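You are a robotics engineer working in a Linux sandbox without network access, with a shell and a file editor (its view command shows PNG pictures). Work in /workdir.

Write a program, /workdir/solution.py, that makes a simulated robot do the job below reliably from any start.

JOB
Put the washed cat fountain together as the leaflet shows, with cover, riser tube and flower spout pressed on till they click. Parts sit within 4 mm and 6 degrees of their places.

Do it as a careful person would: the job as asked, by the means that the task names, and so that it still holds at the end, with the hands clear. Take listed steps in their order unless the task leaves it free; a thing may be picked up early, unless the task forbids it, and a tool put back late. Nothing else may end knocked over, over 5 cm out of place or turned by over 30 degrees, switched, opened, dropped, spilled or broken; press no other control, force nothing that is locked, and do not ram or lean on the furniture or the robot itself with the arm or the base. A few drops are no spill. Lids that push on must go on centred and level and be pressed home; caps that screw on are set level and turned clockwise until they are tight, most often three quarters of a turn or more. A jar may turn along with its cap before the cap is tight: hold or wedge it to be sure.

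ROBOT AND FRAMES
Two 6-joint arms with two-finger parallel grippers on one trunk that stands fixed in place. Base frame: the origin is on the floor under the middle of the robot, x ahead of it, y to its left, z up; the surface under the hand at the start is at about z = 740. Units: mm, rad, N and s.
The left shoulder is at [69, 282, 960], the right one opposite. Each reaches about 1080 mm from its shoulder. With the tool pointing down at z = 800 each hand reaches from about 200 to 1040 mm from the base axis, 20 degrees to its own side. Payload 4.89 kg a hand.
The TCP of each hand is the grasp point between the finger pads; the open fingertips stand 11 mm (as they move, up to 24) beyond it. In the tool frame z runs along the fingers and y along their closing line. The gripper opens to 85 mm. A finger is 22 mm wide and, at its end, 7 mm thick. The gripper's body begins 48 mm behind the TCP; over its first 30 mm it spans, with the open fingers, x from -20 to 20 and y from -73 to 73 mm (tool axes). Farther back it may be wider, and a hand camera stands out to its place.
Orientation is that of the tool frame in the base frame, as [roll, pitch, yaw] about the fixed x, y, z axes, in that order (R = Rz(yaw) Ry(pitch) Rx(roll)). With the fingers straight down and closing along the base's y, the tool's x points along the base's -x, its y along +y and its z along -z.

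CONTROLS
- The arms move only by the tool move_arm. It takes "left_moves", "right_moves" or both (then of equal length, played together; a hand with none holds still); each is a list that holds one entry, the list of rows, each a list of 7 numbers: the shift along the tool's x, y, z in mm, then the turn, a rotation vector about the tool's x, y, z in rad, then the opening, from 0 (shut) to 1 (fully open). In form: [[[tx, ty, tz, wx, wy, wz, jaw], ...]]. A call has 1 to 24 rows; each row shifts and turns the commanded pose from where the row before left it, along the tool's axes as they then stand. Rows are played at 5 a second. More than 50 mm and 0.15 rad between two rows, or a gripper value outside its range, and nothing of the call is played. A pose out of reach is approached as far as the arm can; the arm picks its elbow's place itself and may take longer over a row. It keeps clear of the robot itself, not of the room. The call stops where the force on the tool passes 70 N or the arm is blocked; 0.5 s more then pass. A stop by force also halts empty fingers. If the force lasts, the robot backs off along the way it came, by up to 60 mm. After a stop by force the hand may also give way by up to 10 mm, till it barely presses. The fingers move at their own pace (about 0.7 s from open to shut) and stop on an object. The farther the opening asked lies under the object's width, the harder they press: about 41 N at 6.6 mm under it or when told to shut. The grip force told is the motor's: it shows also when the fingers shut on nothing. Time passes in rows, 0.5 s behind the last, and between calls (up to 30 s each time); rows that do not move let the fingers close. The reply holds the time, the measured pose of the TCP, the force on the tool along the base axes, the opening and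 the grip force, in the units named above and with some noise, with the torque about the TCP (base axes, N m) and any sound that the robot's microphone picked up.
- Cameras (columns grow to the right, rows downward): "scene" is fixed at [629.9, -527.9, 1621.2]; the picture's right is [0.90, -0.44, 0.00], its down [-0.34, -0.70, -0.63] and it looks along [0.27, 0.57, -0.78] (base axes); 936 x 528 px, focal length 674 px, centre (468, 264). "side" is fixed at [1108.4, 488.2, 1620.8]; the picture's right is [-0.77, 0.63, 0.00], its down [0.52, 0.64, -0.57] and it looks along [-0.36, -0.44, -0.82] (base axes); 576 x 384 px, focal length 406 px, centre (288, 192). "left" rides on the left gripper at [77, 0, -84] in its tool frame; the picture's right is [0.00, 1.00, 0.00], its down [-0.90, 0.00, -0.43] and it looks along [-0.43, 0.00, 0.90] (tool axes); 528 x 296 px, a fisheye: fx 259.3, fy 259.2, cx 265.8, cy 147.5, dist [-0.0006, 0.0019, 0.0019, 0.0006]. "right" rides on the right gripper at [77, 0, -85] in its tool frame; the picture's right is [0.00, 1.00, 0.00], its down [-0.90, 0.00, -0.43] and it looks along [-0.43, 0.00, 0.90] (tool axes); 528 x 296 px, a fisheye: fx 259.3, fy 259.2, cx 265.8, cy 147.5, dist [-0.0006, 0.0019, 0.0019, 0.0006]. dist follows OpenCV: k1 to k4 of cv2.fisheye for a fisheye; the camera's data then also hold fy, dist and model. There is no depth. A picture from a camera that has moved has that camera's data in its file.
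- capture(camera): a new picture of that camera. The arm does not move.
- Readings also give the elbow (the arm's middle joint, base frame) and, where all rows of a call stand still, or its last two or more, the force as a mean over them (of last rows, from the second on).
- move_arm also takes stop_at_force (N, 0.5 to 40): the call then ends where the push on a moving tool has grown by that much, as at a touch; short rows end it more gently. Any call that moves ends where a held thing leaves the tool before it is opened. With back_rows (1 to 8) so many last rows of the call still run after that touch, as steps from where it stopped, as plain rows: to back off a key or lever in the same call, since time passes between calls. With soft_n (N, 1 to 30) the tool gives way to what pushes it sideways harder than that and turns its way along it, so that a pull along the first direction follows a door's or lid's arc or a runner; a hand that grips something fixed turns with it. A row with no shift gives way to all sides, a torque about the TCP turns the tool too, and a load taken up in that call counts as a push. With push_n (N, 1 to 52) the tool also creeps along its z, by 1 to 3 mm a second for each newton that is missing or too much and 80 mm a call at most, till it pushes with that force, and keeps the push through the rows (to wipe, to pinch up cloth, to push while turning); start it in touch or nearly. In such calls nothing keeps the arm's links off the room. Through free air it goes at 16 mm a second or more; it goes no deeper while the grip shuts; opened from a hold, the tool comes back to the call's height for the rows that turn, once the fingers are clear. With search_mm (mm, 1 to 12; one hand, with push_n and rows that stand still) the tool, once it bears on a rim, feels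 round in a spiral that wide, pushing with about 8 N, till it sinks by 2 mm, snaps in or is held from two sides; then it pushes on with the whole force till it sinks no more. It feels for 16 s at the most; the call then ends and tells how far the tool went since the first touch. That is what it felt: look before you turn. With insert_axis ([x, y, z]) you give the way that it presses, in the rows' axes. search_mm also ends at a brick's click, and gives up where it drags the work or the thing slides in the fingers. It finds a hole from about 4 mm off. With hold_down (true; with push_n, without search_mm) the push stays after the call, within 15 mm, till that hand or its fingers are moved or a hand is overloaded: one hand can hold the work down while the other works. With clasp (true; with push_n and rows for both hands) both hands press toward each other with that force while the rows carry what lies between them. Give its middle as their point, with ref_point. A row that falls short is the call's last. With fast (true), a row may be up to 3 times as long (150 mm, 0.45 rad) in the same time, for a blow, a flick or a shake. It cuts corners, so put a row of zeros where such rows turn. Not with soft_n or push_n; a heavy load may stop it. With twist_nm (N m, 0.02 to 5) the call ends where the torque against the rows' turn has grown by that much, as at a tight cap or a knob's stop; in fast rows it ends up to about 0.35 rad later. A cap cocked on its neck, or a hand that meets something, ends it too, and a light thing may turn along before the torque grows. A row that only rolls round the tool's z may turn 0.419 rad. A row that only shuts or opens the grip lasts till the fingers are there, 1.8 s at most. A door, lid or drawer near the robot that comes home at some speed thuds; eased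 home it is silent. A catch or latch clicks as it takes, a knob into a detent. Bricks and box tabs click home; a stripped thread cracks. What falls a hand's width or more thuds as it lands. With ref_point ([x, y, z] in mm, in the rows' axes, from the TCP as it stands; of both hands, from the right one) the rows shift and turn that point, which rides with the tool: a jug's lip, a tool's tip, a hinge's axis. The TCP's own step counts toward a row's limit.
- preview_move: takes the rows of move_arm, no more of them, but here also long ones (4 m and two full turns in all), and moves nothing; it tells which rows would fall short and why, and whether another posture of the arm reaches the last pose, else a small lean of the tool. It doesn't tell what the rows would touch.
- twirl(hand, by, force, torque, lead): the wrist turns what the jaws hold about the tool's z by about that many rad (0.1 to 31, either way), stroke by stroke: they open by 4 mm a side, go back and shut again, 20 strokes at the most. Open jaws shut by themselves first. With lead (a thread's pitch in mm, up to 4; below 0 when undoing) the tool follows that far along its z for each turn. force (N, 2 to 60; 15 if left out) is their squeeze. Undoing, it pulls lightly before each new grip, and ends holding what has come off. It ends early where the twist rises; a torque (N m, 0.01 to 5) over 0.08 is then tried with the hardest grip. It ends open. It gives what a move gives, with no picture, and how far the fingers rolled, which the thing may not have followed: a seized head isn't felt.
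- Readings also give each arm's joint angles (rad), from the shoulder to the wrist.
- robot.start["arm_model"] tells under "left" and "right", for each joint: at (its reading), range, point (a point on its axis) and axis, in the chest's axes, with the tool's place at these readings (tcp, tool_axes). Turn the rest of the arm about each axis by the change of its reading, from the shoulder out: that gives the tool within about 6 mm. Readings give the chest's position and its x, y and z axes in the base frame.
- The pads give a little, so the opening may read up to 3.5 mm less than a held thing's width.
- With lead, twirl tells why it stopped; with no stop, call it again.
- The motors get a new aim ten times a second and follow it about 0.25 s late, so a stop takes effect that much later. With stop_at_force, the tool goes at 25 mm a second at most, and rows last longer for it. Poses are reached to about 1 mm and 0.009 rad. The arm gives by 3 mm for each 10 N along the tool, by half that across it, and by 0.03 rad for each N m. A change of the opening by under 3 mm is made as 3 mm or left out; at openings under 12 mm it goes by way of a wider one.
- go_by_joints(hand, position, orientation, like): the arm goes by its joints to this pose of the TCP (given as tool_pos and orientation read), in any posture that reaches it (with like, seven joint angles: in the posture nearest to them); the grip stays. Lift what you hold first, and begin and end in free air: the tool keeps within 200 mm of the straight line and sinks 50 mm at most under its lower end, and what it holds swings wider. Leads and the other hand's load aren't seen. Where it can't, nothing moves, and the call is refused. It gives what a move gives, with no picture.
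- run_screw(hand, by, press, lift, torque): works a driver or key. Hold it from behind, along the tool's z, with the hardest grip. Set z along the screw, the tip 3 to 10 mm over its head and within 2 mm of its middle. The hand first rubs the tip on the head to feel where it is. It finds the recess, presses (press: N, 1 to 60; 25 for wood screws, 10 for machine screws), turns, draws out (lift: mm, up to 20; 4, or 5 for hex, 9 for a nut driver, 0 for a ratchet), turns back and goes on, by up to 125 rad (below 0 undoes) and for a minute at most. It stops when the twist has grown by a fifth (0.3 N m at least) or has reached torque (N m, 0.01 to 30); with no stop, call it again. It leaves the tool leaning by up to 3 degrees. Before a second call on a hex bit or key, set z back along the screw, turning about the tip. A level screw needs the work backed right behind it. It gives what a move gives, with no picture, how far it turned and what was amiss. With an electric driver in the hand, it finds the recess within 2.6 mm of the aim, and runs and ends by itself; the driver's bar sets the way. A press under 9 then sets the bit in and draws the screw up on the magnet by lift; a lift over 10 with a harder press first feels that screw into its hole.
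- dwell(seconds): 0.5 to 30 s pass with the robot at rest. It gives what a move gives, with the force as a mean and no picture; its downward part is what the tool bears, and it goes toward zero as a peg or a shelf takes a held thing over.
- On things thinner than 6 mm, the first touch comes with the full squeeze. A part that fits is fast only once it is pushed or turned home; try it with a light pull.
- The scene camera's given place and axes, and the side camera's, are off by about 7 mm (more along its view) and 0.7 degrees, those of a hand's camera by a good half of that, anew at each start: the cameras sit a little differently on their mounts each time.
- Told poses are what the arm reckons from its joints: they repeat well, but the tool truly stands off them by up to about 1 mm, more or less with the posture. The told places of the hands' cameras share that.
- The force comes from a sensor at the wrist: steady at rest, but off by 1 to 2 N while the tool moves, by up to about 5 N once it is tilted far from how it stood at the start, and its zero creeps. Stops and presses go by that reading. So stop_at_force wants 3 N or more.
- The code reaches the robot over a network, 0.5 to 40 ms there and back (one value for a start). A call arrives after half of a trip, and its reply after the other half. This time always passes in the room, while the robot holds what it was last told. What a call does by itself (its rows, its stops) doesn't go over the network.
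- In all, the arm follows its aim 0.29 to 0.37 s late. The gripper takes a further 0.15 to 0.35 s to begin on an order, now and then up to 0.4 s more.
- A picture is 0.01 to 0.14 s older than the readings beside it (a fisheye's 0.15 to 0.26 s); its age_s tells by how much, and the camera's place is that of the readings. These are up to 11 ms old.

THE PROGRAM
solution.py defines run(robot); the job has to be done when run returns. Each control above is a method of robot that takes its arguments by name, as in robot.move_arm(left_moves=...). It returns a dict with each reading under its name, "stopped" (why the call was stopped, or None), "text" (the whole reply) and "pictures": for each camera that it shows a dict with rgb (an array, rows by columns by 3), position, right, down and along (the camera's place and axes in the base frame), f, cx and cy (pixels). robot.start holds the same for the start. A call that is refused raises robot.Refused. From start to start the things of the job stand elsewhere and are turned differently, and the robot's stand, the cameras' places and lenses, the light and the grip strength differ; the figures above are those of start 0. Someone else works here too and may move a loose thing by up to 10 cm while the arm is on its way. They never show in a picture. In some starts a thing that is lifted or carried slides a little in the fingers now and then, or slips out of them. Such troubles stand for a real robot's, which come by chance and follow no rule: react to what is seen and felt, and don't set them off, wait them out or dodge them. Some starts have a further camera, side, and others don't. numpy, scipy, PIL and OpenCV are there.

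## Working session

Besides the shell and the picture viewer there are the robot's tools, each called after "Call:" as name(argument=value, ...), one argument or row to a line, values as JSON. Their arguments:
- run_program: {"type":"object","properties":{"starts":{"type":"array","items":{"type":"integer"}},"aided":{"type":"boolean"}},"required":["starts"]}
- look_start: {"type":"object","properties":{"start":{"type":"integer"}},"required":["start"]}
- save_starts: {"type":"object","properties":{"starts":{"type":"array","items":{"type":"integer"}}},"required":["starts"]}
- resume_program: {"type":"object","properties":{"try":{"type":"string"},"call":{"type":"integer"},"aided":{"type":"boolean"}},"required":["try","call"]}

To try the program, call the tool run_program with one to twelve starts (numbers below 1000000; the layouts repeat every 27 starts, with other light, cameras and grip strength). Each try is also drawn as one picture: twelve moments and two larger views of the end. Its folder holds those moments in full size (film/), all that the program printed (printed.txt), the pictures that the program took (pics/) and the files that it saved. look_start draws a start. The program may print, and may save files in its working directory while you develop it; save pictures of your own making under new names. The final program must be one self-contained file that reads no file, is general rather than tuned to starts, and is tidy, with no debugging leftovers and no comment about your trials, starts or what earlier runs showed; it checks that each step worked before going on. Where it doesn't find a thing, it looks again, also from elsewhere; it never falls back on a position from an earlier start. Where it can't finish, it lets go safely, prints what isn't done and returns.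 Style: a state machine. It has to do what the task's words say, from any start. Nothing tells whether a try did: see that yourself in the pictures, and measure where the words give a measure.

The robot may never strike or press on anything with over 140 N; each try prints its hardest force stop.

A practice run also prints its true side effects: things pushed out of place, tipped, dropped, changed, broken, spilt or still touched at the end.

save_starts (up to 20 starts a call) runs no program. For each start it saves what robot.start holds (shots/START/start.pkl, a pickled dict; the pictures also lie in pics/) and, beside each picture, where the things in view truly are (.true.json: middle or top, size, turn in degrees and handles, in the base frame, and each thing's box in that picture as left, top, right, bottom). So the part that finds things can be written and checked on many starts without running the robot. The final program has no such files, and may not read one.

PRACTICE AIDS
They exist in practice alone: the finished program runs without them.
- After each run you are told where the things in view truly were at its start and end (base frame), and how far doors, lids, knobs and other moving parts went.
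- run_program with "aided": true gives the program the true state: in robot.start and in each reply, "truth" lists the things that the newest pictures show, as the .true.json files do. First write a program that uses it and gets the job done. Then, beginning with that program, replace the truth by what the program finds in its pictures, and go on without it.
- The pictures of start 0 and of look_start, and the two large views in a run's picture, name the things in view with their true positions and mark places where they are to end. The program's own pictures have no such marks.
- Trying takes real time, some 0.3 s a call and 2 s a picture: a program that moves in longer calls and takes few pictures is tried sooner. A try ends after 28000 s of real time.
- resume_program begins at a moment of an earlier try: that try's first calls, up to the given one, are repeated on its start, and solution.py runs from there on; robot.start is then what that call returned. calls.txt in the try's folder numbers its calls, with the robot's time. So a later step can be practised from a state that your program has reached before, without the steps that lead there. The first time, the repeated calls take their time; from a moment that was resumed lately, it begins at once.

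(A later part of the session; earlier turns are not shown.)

View /workdir/v/scene0.png

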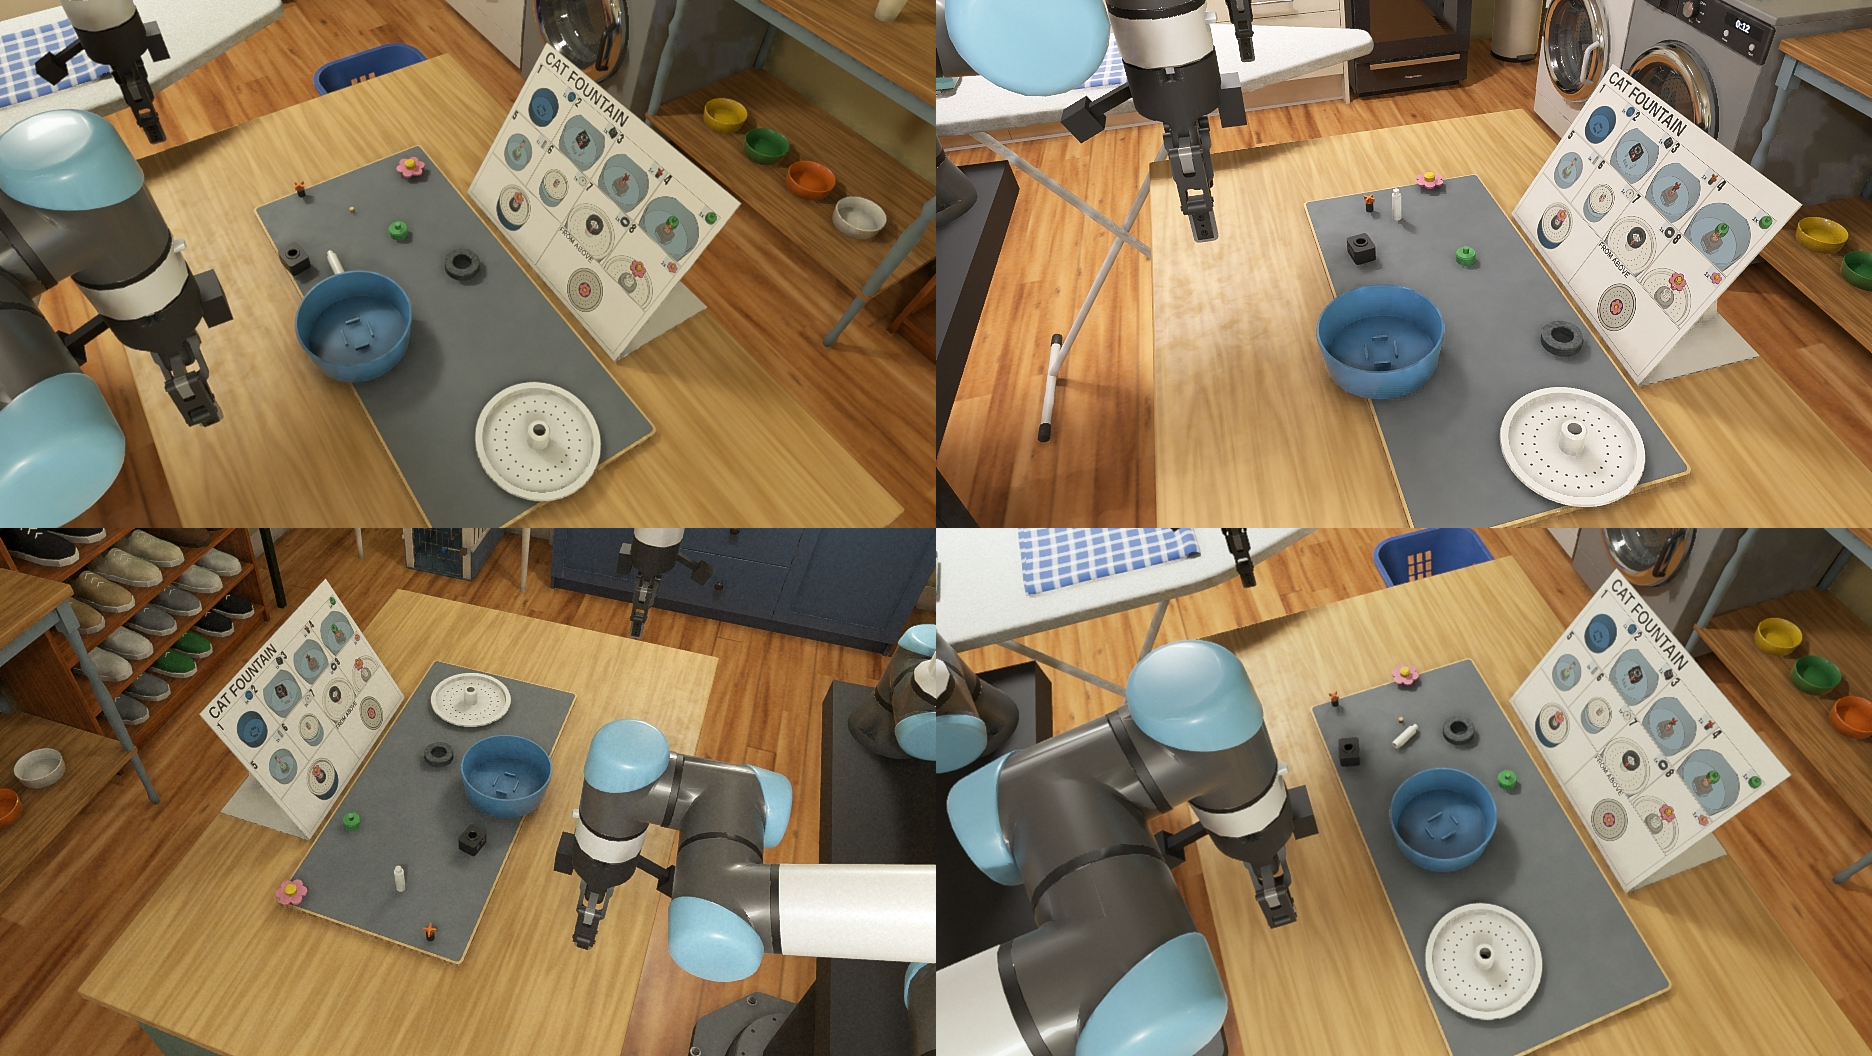

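View /workdir/v/scene4.png

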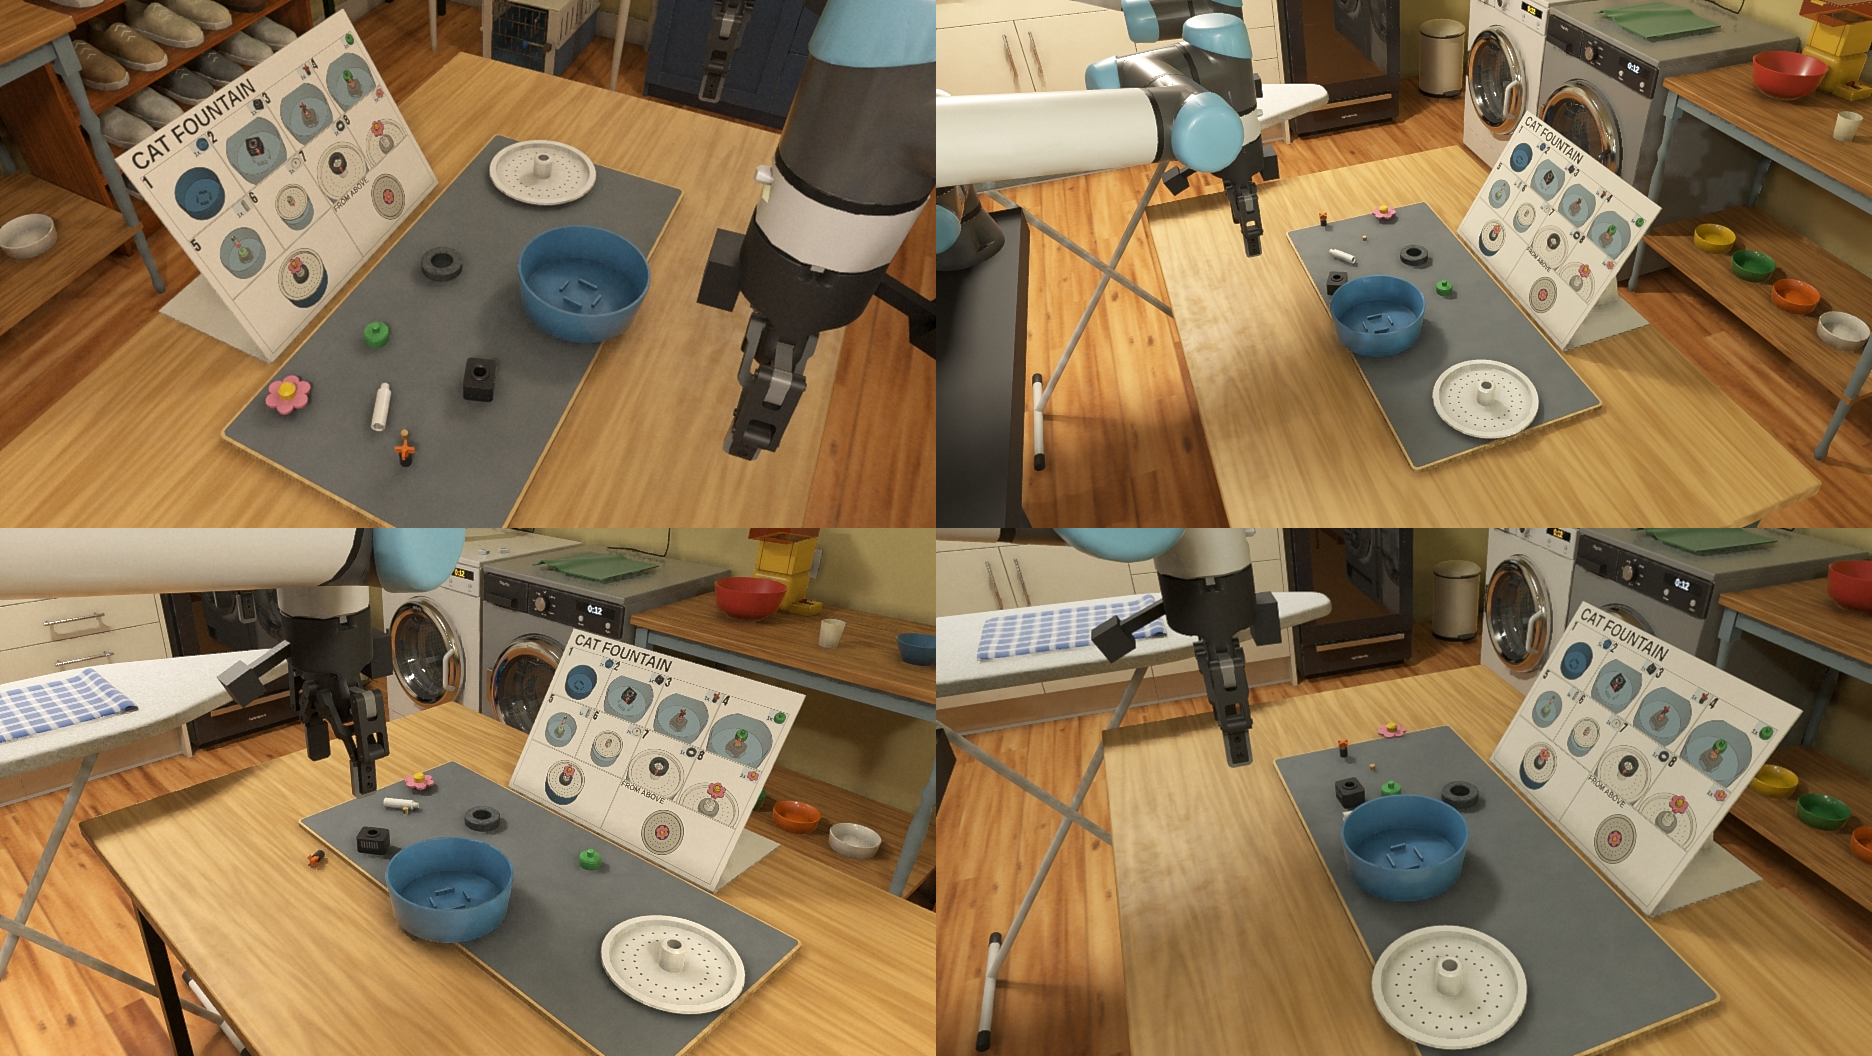

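```bash
cd /workdir; sed 's/\.0//g' v/starts.txt | awk '/^[0-9]/{s=$1} !/^[0-9]/{print s":",$0}' | grep -E "dish|filter|flower|cover|leaflet" | sed -E 's/ +/ /g; s/\[[0-9]+, [0-9]+, [0-9]+\] (-?[0-9]+ [0-9]+ \[)/\1/' | sort -k2,3 -s;  sed 's/\.0//g' v/starts.txt | awk '/^[0-9]/{s=$1} !/^[0-9]/{print s":",$0}' | grep -E "impeller \[|basin \[8|pump \[[89]|tube.*779" | grep -E "740|732|basin|pump \[|tube|891"
```

```text
0: carbon filter ring [940, 98, 758] -138 0 [750, 766] 
1: carbon filter ring [979, -112, 758] -44 0 [750, 766] 
2: carbon filter ring [891, -120, 758] -139 0 [750, 766] 
3: carbon filter ring [884, 174, 758] -142 0 [750, 766] 
4: carbon filter ring [911, -127, 758] -25 0 [750, 766] 
5: carbon filter ring [911, 121, 758] -39 0 [750, 766] 
6: carbon filter ring [913, 177, 758] 97 0 [750, 766] 
7: carbon filter ring [940, 109, 758] 123 0 [750, 766] 
8: carbon filter ring [891, 53, 758] -14 0 [750, 766] 
9: carbon filter ring [926, 207, 758] -80 0 [750, 766] 
10: carbon filter ring [905, -149, 758] 175 0 [750, 766] 
11: carbon filter ring [916, 145, 758] 131 0 [750, 766] 
12: carbon filter ring [935, 111, 758] -93 0 [750, 766] 
13: carbon filter ring [976, 106, 758] 18 0 [750, 766] 
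14: carbon filter ring [967, -139, 758] -30 0 [750, 766] 
15: carbon filter ring [948, 15, 758] -26 0 [750, 766] 
16: carbon filter ring [949, -14, 758] -1 0 [750, 766] 
17: carbon filter ring [861, 31, 758] 78 0 [750, 766] 
18: carbon filter ring [946, 168, 758] 42 0 [750, 766] 
19: carbon filter ring [970, -70, 758] -16 0 [750, 766] 
20: carbon filter ring [917, 329, 758] 169 0 [750, 766] 
21: carbon filter ring [933, 308, 758] -42 0 [750, 766] 
22: carbon filter ring [707, -202, 758] -59 0 [750, 766] 
23: carbon filter ring [966, 233, 758] -169 0 [750, 766] 
24: carbon filter ring [883, 238, 758] 63 0 [750, 766] 
25: carbon filter ring [1031, 249, 758] -51 0 [750, 766] 
26: carbon filter ring [958, 213, 758] 10 0 [750, 766] 
22: cat fountain leaflet [533, -19, 873] 93 0 [740, 1005] 
0: drinking dish [898, -222, 767] 18 0 [750, 785] 
1: drinking dish [914, -278, 767] -92 0 [750, 785] 
2: drinking dish [884, -298, 767] 2 0 [750, 785] 
3: drinking dish [773, -232, 767] 162 0 [750, 785] 
4: drinking dish [848, -388, 767] 178 0 [750, 785] 
5: drinking dish [865, -293, 767] 32 0 [750, 785] 
6: drinking dish [897, -229, 767] 18 0 [750, 785] 
7: drinking dish [774, -231, 767] -111 0 [750, 785] 
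8: drinking dish [834, -250, 767] -75 0 [750, 785] 
9: drinking dish [833, -171, 767] -93 0 [750, 785] 
10: drinking dish [801, -302, 767] 165 0 [750, 785] 
11: drinking dish [755, -208, 767] 52 0 [750, 785] 
12: drinking dish [805, -320, 767] 175 0 [750, 785] 
13: drinking dish [802, -301, 767] -99 0 [750, 785] 
14: drinking dish [816, -329, 767] -63 0 [750, 785] 
15: drinking dish [918, -214, 767] 48 0 [750, 785] 
16: drinking dish [789, -352, 767] 47 0 [750, 785] 
17: drinking dish [787, -189, 767] -76 0 [750, 785] 
18: drinking dish [891, -241, 767] -153 0 [750, 785] 
19: drinking dish [817, -274, 767] -92 0 [750, 785] 
20: drinking dish [865, -107, 767] 101 0 [750, 785] 
21: drinking dish [806, -121, 767] -8 0 [750, 785] 
22: drinking dish [833, 263, 767] 136 0 [750, 785] 
23: drinking dish [901, -124, 767] 61 0 [750, 785] 
24: drinking dish [844, -233, 767] -114 0 [750, 785] 
25: drinking dish [852, -152, 767] -90 0 [750, 785] 
26: drinking dish [867, -161, 767] 107 0 [750, 785] 
0: flower spout [956, 346, 763] 49 0 [750, 776] 
1: flower spout [917, 331, 763] -105 0 [750, 776] 
2: flower spout [1013, 269, 763] 25 0 [750, 776] 
3: flower spout [831, 330, 763] -150 0 [750, 776] 
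4: flower spout [987, 148, 763] -128 0 [750, 776] 
5: flower spout [909, 296, 763] -143 0 [750, 776] 
6: flower spout [895, 339, 763] 126 0 [750, 776] 
7: flower spout [912, 355, 753] 114 0 [740, 766] 
8: flower spout [835, 338, 763] 78 0 [750, 776] 
9: flower spout [948, 306, 763] 11 0 [750, 776] 
10: flower spout [956, 255, 763] 37 0 [750, 776] 
11: flower spout [936, 269, 763] -27 0 [750, 776] 
12: flower spout [926, 303, 753] -58 0 [740, 766] 
13: flower spout [899, 218, 763] 45 0 [750, 776] 
14: flower spout [867, 252, 763] -5 0 [750, 776] 
15: flower spout [952, 301, 763] -142 0 [750, 776] 
16: flower spout [949, 243, 763] -34 0 [750, 776] 
17: flower spout [897, 312, 763] -83 0 [750, 776] 
18: flower spout [868, 351, 763] -24 0 [750, 776] 
19: flower spout [887, 314, 753] 56 0 [740, 766] 
20: flower spout [900, 441, 763] 173 0 [750, 776] 
21: flower spout [903, 409, 763] 119 0 [750, 776] 
22: flower spout [657, -286, 763] 101 0 [750, 776] 
23: flower spout [924, 449, 763] 92 0 [750, 776] 
24: flower spout [847, 356, 763] -68 0 [750, 776] 
25: flower spout [906, 412, 763] 179 0 [750, 776] 
26: flower spout [853, 400, 763] 63 0 [750, 776] 
0: impeller cover [875, 214, 762] -51 0 [750, 775] 
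1: impeller cover [910, 102, 762] 103 0 [750, 775] 
2: impeller cover [984, 92, 762] -51 0 [750, 775] 
3: impeller cover [927, 48, 762] 121 0 [750, 775] 
4: impeller cover [936, 23, 762] 108 0 [750, 775] 
5: impeller cover [923, -4, 762] -124 0 [750, 775] 
6: impeller cover [971, -12, 762] 14 0 [750, 775] 
7: impeller cover [842, 156, 762] -88 0 [750, 775] 
8: impeller cover [816, 170, 762] -89 0 [750, 775] 
9: impeller cover [1022, 177, 762] 104 0 [750, 775] 
10: impeller cover [993, 31, 762] -90 0 [750, 775] 
11: impeller cover [911, -61, 762] -69 0 [750, 775] 
12: impeller cover [1002, 125, 762] -9 0 [750, 775] 
13: impeller cover [848, 136, 762] 41 0 [750, 775] 
14: impeller cover [898, -83, 762] 5 0 [750, 775] 
15: impeller cover [827, 172, 762] -86 0 [750, 775] 
16: impeller cover [899, 124, 762] 39 0 [750, 775] 
17: impeller cover [967, 42, 762] 45 0 [750, 775] 
18: impeller cover [951, 36, 762] -76 0 [750, 775] 
19: impeller cover [893, -121, 762] -14 0 [750, 775] 
20: impeller cover [842, 354, 762] -63 0 [750, 775] 
21: impeller cover [924, 181, 762] -45 0 [750, 775] 
22: impeller cover [838, -170, 762] 93 0 [750, 775] 
23: impeller cover [910, 307, 762] 129 0 [750, 775] 
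24: impeller cover [939, 126, 762] -101 0 [750, 775] 
25: impeller cover [911, 281, 762] -24 0 [750, 775] 
26: impeller cover [964, 121, 762] -131 0 [750, 775] 
1:      riser tube [831, 246, 779] [16, 16, 59] -88 0 [750, 809] 
2:      riser tube [845, 195, 779] [16, 16, 59] -92 0 [750, 809] 
6:      pump impeller [649, 247, 748] [21, 21, 30] 131 86 [732, 764] 
7:      fountain basin [803, -10, 779] [172, 172, 58] -88 0 [750, 808] 
9:      fountain basin [878, 45, 779] [172, 172, 58] 83 0 [750, 808] 
9:      riser tube [874, 311, 779] [16, 16, 59] -87 0 [750, 809] 
11:      pump impeller [642, 288, 755] [21, 21, 30] -167 0 [740, 769] 
12:      fountain basin [816, -43, 779] [172, 172, 58] -126 0 [750, 808] 
12:      pump impeller [689, 242, 755] [21, 21, 30] 146 0 [740, 769] 
13:      fountain basin [814, -69, 779] [172, 172, 58] -116 0 [750, 808] 
13:      riser tube [832, 182, 779] [16, 16, 59] -92 0 [750, 809] 
22:      fountain basin [875, -3, 779] [172, 172, 58] 93 0 [750, 808] 
22:      fountain pump [926, -214, 764] [44, 36, 29] -65 0 [750, 779] 
22:      pump impeller [891, -345, 765] [21, 21, 30] 141 0 [750, 779] 
23:      fountain basin [808, 109, 779] [172, 172, 58] 108 0 [750, 808] 
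24:      fountain pump [804, -75, 764] [44, 36, 29] 47 0 [750, 779] 
25:      fountain basin [889, 73, 779] [172, 172, 58] 123 0 [750, 808] 
```

```bash
cd /workdir; python3 -c "
import pickle, cv2, numpy as np
ims=[cv2.resize(pickle.load(open(f'shots/{s}/start.pkl','rb'))['pictures']['scene']['rgb'],(624,352),interpolation=cv2.INTER_AREA) for s in range(8,27)]
for k,i in enumerate(ims): cv2.putText(i,str(k+8),(5,30),0,1,(255,0,0),2)
a=ims[:9]; b=ims[9:14]+ims[15:19]
for n,g in (('a',a),('b',b)):
    cv2.imwrite(f'v/sc_{n}.png',np.vstack([np.hstack(g[i:i+3]) for i in (0,3,6)])[...,::-1])
"
```

```text
(no output)
```

View /workdir/v/sc_a.png

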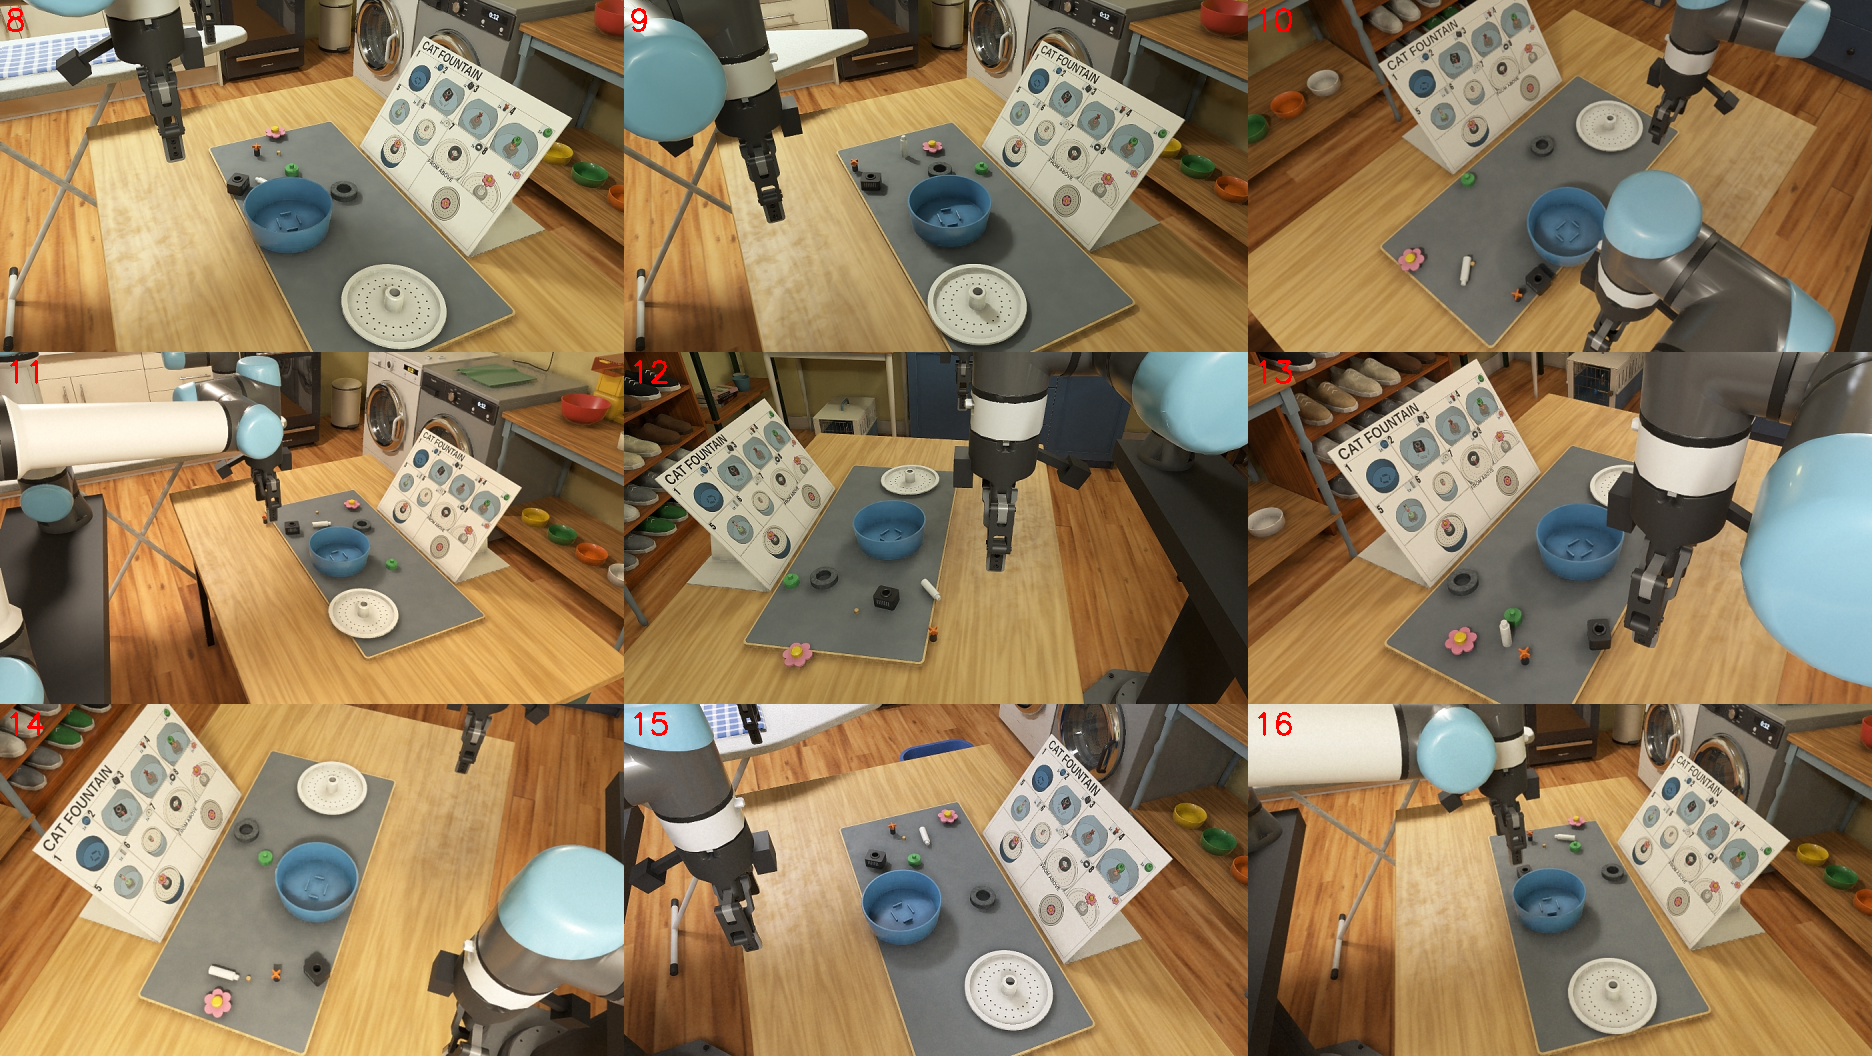

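View /workdir/v/sc_b.png

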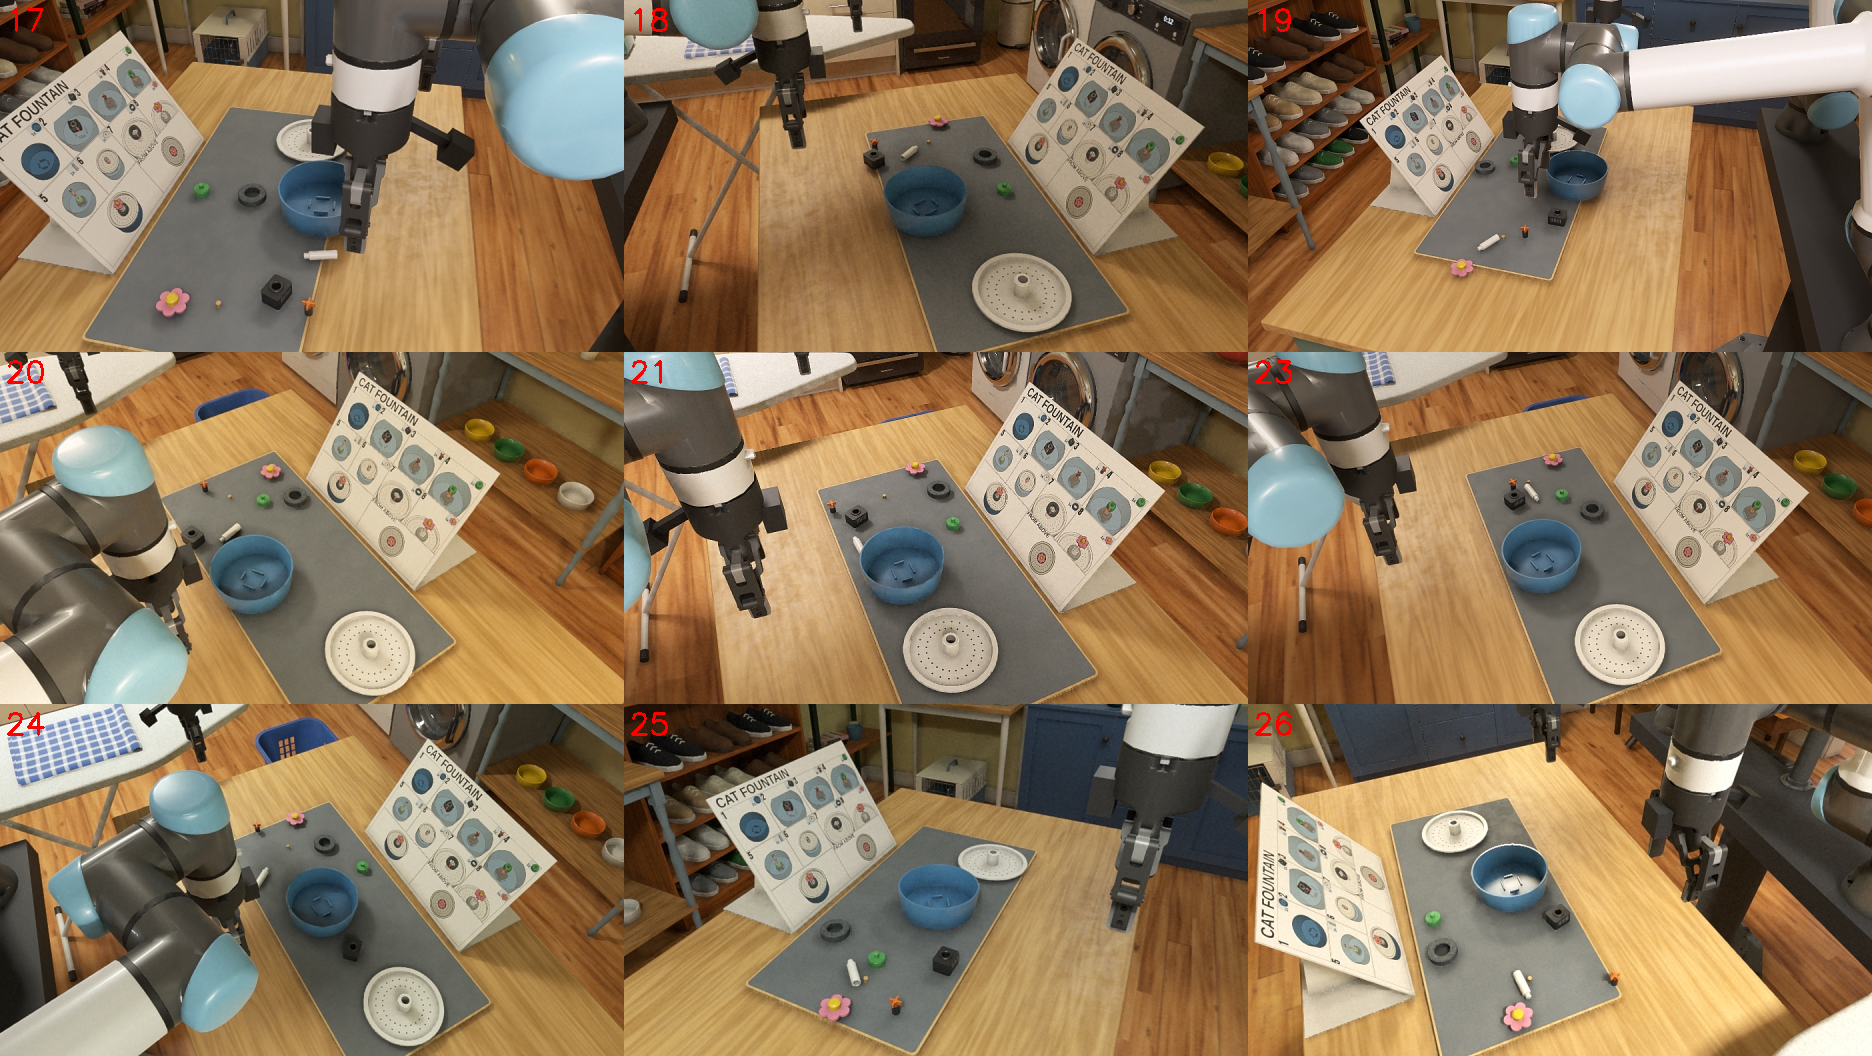

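Call:
look_start(
  start=22,
)

```text
t: 0.0
left_tool_pos: [618.0, 165.2, 1087.3]
left_orientation: [3.141, 0.002, 3.138]
left_contact_force: [0.5, -0.2, -0.1]
left_wrist_torque: [0.03, 0.06, 0.0]
left_width: 85.3
left_finger_force: 0.1
left_joint angles: [0.208, 0.258, 0.0, 1.421, 1.681, 1.571, 0.204]
left_elbow: [165.0, 391.1, 1371.1]
right_tool_pos: [676.6, -430.6, 1037.4]
right_orientation: [-3.142, 0.0, -3.141]
right_contact_force: [-0.1, 0.0, -0.2]
right_wrist_torque: [0.0, -0.01, 0.0]
right_width: 85.3
right_finger_force: 0.0
right_joint angles: [-0.237, 0.286, 0.0, 1.511, 1.798, 1.571, -0.237]
right_elbow: [178.1, -440.9, 1367.9]
chest position: [-0.1, 0.1, 959.9]
chest axes: [[1.0, 0.0, 0.0], [0.0, 1.0, 0.0], [0.0, 0.0, 1.0]]
pictures: runs/003_start22/pics/000_scene.png, runs/003_start22/pics/000_right.png, runs/003_start22/pics/000_left.png, runs/003_start22/pics/000_side.png
```

View /workdir/runs/003_start22/pics/000_scene.png

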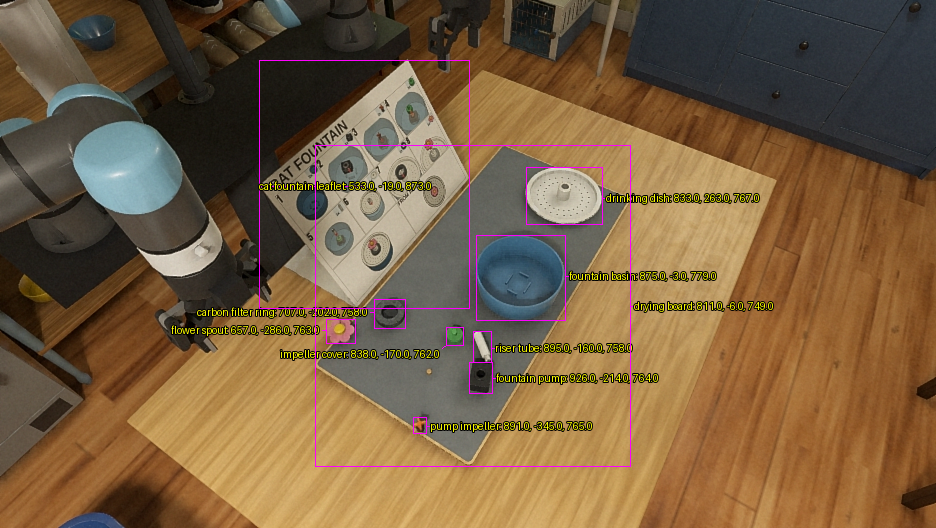

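```bash
cd /workdir; python3 -c "
import pickle, cv2, numpy as np
out=[]
for s in (4,6,7):
    p=pickle.load(open(f'shots/{s}/start.pkl','rb'))['pictures']['scene']['rgb']
    q={4:[(115,157),(345,10),(438,188),(272,362)],6:[(573,99),(805,166),(714,361),(511,255)],7:[(647,73),(866,183),(711,384),(555,231)]}[s]
    H=cv2.getPerspectiveTransform(np.float32(q),np.float32([(0,0),(1260,0),(1260,900),(0,900)]))
    out.append(cv2.warpPerspective(p,H,(1260,900),flags=cv2.INTER_CUBIC))
cv2.imwrite('v/leaf.png',out[0][...,::-1])
"
```

```text
(no output)
```

View /workdir/v/leaf.png

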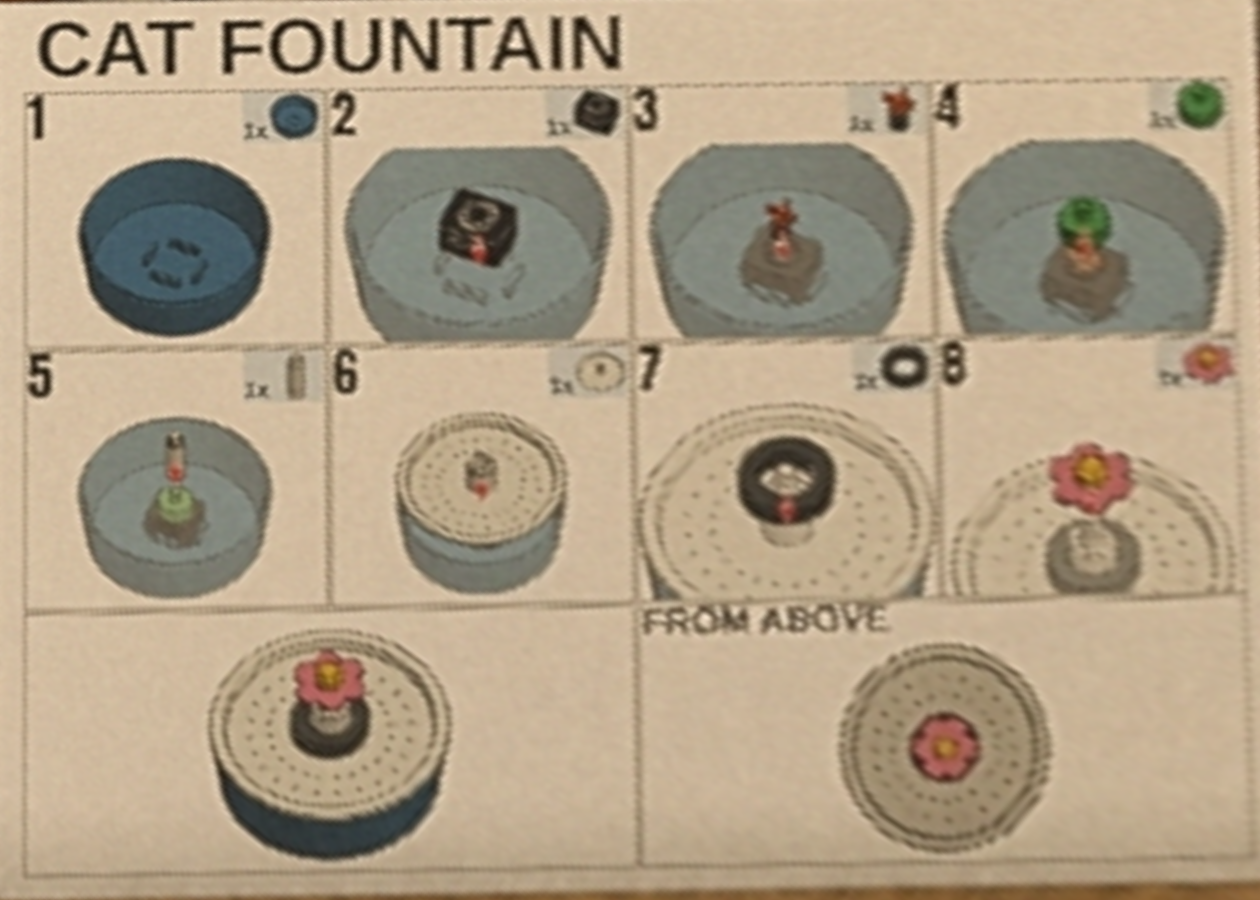

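```bash
cd /workdir; mkdir -p dev; cat > dev/base0.py <<'E'
import numpy as np, math, time, pickle
from scipy.spatial.transform import Rotation as Rot
def Rz(a): return Rot.from_euler('z',a).as_matrix()
def Ry(a): return Rot.from_euler('y',a).as_matrix()
def Rx(a): return Rot.from_euler('x',a).as_matrix()
DOWN=np.diag([-1.,1,-1])
def att(yaw=0,pitch=0):
    "pitch>0: fingers point away from the camera side"
    return Rz(math.radians(yaw))@Ry(-math.radians(pitch))@DOWN
class A:
    def __init__(s,robot,side):
        s.r=robot; s.side=side; s.upd(robot.start); s.jaw=1.0
    def upd(s,o):
        s.o=o
        s.p=np.array(o[s.side+'_tool_pos']); s.R=Rot.from_euler('xyz',o[s.side+'_orientation']).as_matrix()
        s.f=np.array(o[s.side+'_contact_force']); s.w=o[s.side+'_width']
    def go(s,p=None,R=None,jaw=None,step=45,astep=0.14,hold=0,**kw):
        p=s.p if p is None else np.array(p,float); R=s.R if R is None else R
        if jaw is not None: s.jaw=jaw
        rv=Rot.from_matrix(s.R.T@R).as_rotvec()
        n=max(1,math.ceil(np.linalg.norm(p-s.p)/step),math.ceil(np.linalg.norm(rv)/astep))
        rows=[];Rc=s.R.copy()
        for i in range(n):
            rows.append([*map(float,Rc.T@(p-s.p)/n),*map(float,rv/n),s.jaw]); Rc=Rc@Rot.from_rotvec(rv/n).as_matrix()
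        rows+=[[0,0,0,0,0,0,s.jaw]]*hold
        for i in range(0,len(rows),24):
            o=s.r.move_arm(**{s.side+'_moves':[rows[i:i+24]]},**kw); s.upd(o)
            if o['stopped']: print('STOPPED',o['stopped']); break
        return o
    def st(s,tag=''):
        print(tag,s.side,'t',s.o['t'],'p',s.p,'f',s.f,'w',s.w,'gf',s.o[s.side+'_finger_force'],'tq',s.o[s.side+'_wrist_torque'],'stopped',s.o['stopped'],[l for l in s.o['text'].split('\n') if not l.startswith(('left_','right_','t:','chest'))])
def truth(o): return {t['name']:t for t in o['truth']} if isinstance(o['truth'],list) else o['truth']
E
cat dev/base0.py > solution.py; cat >> solution.py <<'E'
def run(robot):
    print(robot.start['truth'])
    T=truth(robot.start)
    L=A(robot,'left'); Rr=A(robot,'right')
    t0=time.time()
    o=L.go([650,250,950],att()); print(o.keys(), list(o['pictures']), o['text'], time.time()-t0)
    for n in ('fountain pump','pump impeller','riser tube','impeller cover','fountain basin'):
        c=np.array(T[n]['centre'])
        zt=T[n]['foot_top_z'][1]
        z=835
        L.go([c[0],c[1],900],att())
        L.go([c[0]+20,c[1],z],att(),hold=1); L.st(n)
        t0=time.time(); o=robot.capture(camera='left'); print(time.time()-t0,o['t'],o.keys())
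        if n!='fountain basin':
            L.go([c[0],c[1],zt+22],att(90 if n in('fountain pump','riser tube') else 0),hold=1); L.st(n)
            robot.capture(camera='left')
        L.go([c[0],c[1],900],att())
    print(o['truth'])
    L.go([800,100,950],att(0,0))
    L.go([850,60,950],att(-5,35),hold=1);L.st()
    robot.capture(camera='left')
    print(robot.preview_move(left_moves=[[[0,0,400,0,0,0,1]]]))
E
```

```text
(no output)
```

Call:
run_program(
  starts=[0],
  aided=true,
)

```text
start 0: the program crashed; ended at 4 s after 4 calls; force stops 0; side effects: none; picture: runs/004_start0/film.png
truly, at the start (base frame, mm): fountain basin middle [737.0, 46.0, 779.0], turned -94.0 degrees; fountain pump middle [695.0, 228.0, 764.0], turned 104.0 degrees; pump impeller middle [754.0, 377.0, 765.0], turned 30.0 degrees; drinking dish middle [898.0, -222.0, 767.0], turned 18.0 degrees; carbon filter ring middle [940.0, 98.0, 758.0], turned -138.0 degrees; impeller cover middle [875.0, 214.0, 762.0], turned -51.0 degrees; riser tube middle [753.0, 191.0, 758.0], turned 94.0 degrees; flower spout middle [956.0, 346.0, 763.0], turned 49.0 degrees
truly, at the end (base frame, mm): fountain basin middle [737.0, 46.0, 779.0], turned -94.0 degrees; fountain pump middle [695.0, 228.0, 764.0], turned 104.0 degrees; pump impeller middle [754.0, 377.0, 765.0], turned 30.0 degrees; drinking dish middle [898.0, -222.0, 767.0], turned 18.0 degrees; carbon filter ring middle [940.0, 98.0, 758.0], turned -138.0 degrees; impeller cover middle [875.0, 214.0, 762.0], turned -51.0 degrees; riser tube middle [753.0, 191.0, 758.0], turned 94.0 degrees; flower spout middle [956.0, 346.0, 763.0], turned 49.0 degrees; drying board middle [861.0, 51.0, 749.0], turned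 -85.0 degrees
_z': [750.0, 785.0]}, {'name': 'carbon filter ring', 'centre': [940.0, 98.0, 758.0], 'size': [58.0, 58.0, 16.0], 'yaw': -138.0, 'tilt': 0, 'foot_top_z': [750.0, 766.0]}, {'name': 'impeller cover', 'centre': [875.0, 214.0, 762.0], 'size': [32.0, 31.0, 25.0], 'yaw': -51.0, 'tilt': 0, 'foot_top_z': [750.0, 775.0]}, {'name': 'riser tube', 'centre': [753.0, 191.0, 758.0], 'size': [16.0, 16.0, 59.0], 'yaw': 94.0, 'tilt': 90, 'foot_top_z': [750.0, 766.0]}, {'name': 'flower spout', 'centre': [956.0, 346.0, 763.0], 'size': [52.0, 52.0, 26.0], 'yaw': 49.0, 'tilt': 0, 'foot_top_z': [750.0, 776.0]}]
dict_keys(['stopped', 'text', 't', 'left_tool_pos', 'left_orientation', 'left_contact_force', 'left_wrist_torque', 'left_width', 'left_finger_force', 'left_joint angles', 'left_elbow', 'right_tool_pos', 'right_orientation', 'right_contact_force', 'right_wrist_torque', 'right_width', 'right_finger_force', 'right_joint angles', 'right_elbow', "left joints allow a turn about the tool's z of", 'chest position', 'chest axes', 'truth', 'pictures']) [] t: 1.5
left_tool_pos: [649.7, 249.0, 950.0]
left_orientation: [3.141, -0.003, -3.14]
left_contact_force: [-0.4, 0.0, 0.1]
left_wrist_torque: [-0.03, -0.07, 0.02]
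left_width: 85.1
left_finger_force: 0.0
left_joint angles: [0.063, 0.349, 0.0, 1.663, 2.009, 1.571, 0.063]
left_elbow: [205.1, 404.1, 1359.0]
right_tool_pos: [546.8, -123.1, 1050.0]
right_orientation: [-3.142, 0.0, -3.14]
right_contact_force: [0.8, 0.5, 0.2]
right_wrist_torque: [-0.07, 0.12, 0.01]
right_width: 85.1
right_finger_force: 0.1
right_joint angles: [0.311, 0.169, 0.0, 1.623, 1.794, 1.571, 0.307]
right_elbow: [126.0, -391.1, 1379.0]
left joints allow a turn about the tool's z of: [2.967, -2.967]
chest position: [0.2, -0.0, 960.0]
chest axes: [[1.0, -0.0001, 0.0], [0.0001, 1.0, 0.0], [0.0, 0.0, 1.0]] 1.223271369934082
fountain pump left t 4.1 p [715.2 227.4 835.2] f [-0.4  0.3  0.4] w 85.1 gf 0.0 tq [-0.05, -0.08, 0.01] stopped None ["left joints allow a turn about the tool's z of: [3.142, -2.967]"]
Traceback (most recent call last):
  File "solution.py", line 45, in run
    t0=time.time(); o=robot.capture(camera='left'); print(time.time()-t0,o['t'],o.keys())
                                                                         ~^^^^^
KeyError: 't'
```

```bash
cd /workdir; sed -i "s/o\['t'\],o.keys()/o['text'],o.keys()/; s/^    print(robot.start\['truth'\])//; s/print(o.keys(), list.*//" solution.py
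```

```text
(no output)
```

Call:
run_program(
  starts=[0],
  aided=true,
)

```text
start 0: the program ran to its end; ended at 39 s after 33 calls; force stops 0; side effects: none; picture: runs/005_start0/film.png
truly, at the start (base frame, mm): fountain basin middle [737.0, 46.0, 779.0], turned -94.0 degrees; fountain pump middle [695.0, 228.0, 764.0], turned 104.0 degrees; pump impeller middle [754.0, 377.0, 765.0], turned 30.0 degrees; drinking dish middle [898.0, -222.0, 767.0], turned 18.0 degrees; carbon filter ring middle [940.0, 98.0, 758.0], turned -138.0 degrees; impeller cover middle [875.0, 214.0, 762.0], turned -51.0 degrees; riser tube middle [753.0, 191.0, 758.0], turned 94.0 degrees; flower spout middle [956.0, 346.0, 763.0], turned 49.0 degrees
truly, at the end (base frame, mm): fountain basin middle [737.0, 46.0, 779.0], turned -94.0 degrees; fountain pump middle [695.0, 228.0, 764.0], turned 104.0 degrees; pump impeller middle [754.0, 377.0, 765.0], turned 30.0 degrees; drinking dish middle [898.0, -222.0, 767.0], turned 18.0 degrees; carbon filter ring middle [940.0, 98.0, 758.0], turned -138.0 degrees; impeller cover middle [875.0, 214.0, 762.0], turned -51.0 degrees; riser tube middle [753.0, 191.0, 758.0], turned 94.0 degrees; flower spout middle [956.0, 346.0, 763.0], turned 49.0 degrees; drying board middle [861.0, 51.0, 749.0], turned -85.0 degrees; cat fountain leaflet middle [1144.0, 56.0, 873.0], turned -85.0 degrees
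w': 94.0, 'tilt': 90, 'foot_top_z': [750.0, 766.0]}, {'name': 'flower spout', 'centre': [956.0, 346.0, 763.0], 'size': [52.0, 52.0, 26.0], 'yaw': 49.0, 'tilt': 0, 'foot_top_z': [750.0, 776.0]}, {'name': 'drying board', 'centre': [861.0, 51.0, 749.0], 'size': [700.0, 340.0, 19.0], 'yaw': -85.0, 'tilt': 0, 'foot_top_z': [740.0, 759.0]}, {'name': 'cat fountain leaflet', 'centre': [1144.0, 56.0, 873.0], 'size': [420.0, 193.0, 265.0], 'yaw': -85.0, 'tilt': 0, 'foot_top_z': [740.0, 1005.0]}]
 left t 39.3 p [849.5  59.3 949.4] f [ 1.5  0.5 -0.6] w 85.1 gf 0.1 tq [-0.09, 0.09, -0.02] stopped None ["left joints allow a turn about the tool's z of: [3.142, -2.793]"]
{'stopped': None, 'text': 'left hand would fall short: row 1 (row 1: joint 3 at its end (1 is at the shoulder); short by 97.0 mm and 0.0 rad; no clear posture reaches the last pose from here)', 'left hand would fall short': 'row 1 (row 1: joint 3 at its end (1 is at the shoulder); short by 97.0 mm and 0.0 rad; no clear posture reaches the last pose from here)', 'truth': [{'name': 'fountain basin', 'centre': [737.0, 46.0, 779.0], 'size': [172.0, 172.0, 58.0], 'yaw': -94.0, 'tilt': 0, 'foot_top_z': [750.0, 808.0]}, {'name': 'fountain pump', 'centre': [695.0, 228.0, 764.0], 'size': [44.0, 36.0, 29.0], 'yaw': 104.0, 'tilt': 0, 'foot_top_z': [750.0, 779.0]}, {'name': 'pump impeller', 'centre': [754.0, 377.0, 765.0], 'size': [21.0, 21.0, 30.0], 'yaw': 30.0, 'tilt': 0, 'foot_top_z': [750.0, 779.0]}, {'name': 'drinking dish', 'centre': [898.0, -222.0, 767.0], 'size': [172.0, 172.0, 35.0], 'yaw': 18.0, 'tilt': 0, 'foot_top_z': [750.0, 785.0]}, {'name': 'carbon filter ring', 'centre': [940.0, 98.0, 758.0], 'size': [58.0, 58.0, 16.0], 'yaw': -138.0, 'tilt': 0, 'foot_top_z': [750.0, 766.0]}, {'name': 'impeller cover', 'centre': [875.0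, 214.0, 762.0], 'size': [32.0, 31.0, 25.0], 'yaw': -51.0, 'tilt': 0, 'foot_top_z': [750.0, 775.0]}, {'name': 'riser tube', 'centre': [753.0, 191.0, 758.0], 'size': [16.0, 16.0, 59.0], 'yaw': 94.0, 'tilt': 90, 'foot_top_z': [750.0, 766.0]}, {'name': 'flower spout', 'centre': [956.0, 346.0, 763.0], 'size': [52.0, 52.0, 26.0], 'yaw': 49.0, 'tilt': 0, 'foot_top_z': [750.0, 776.0]}, {'name': 'drying board', 'centre': [861.0, 51.0, 749.0], 'size': [700.0, 340.0, 19.0], 'yaw': -85.0, 'tilt': 0, 'foot_top_z': [740.0, 759.0]}, {'name': 'cat fountain leaflet', 'centre': [1144.0, 56.0, 873.0], 'size': [420.0, 193.0, 265.0], 'yaw': -85.0, 'tilt': 0, 'foot_top_z': [740.0, 1005.0]}], 'pictures': {}}
```

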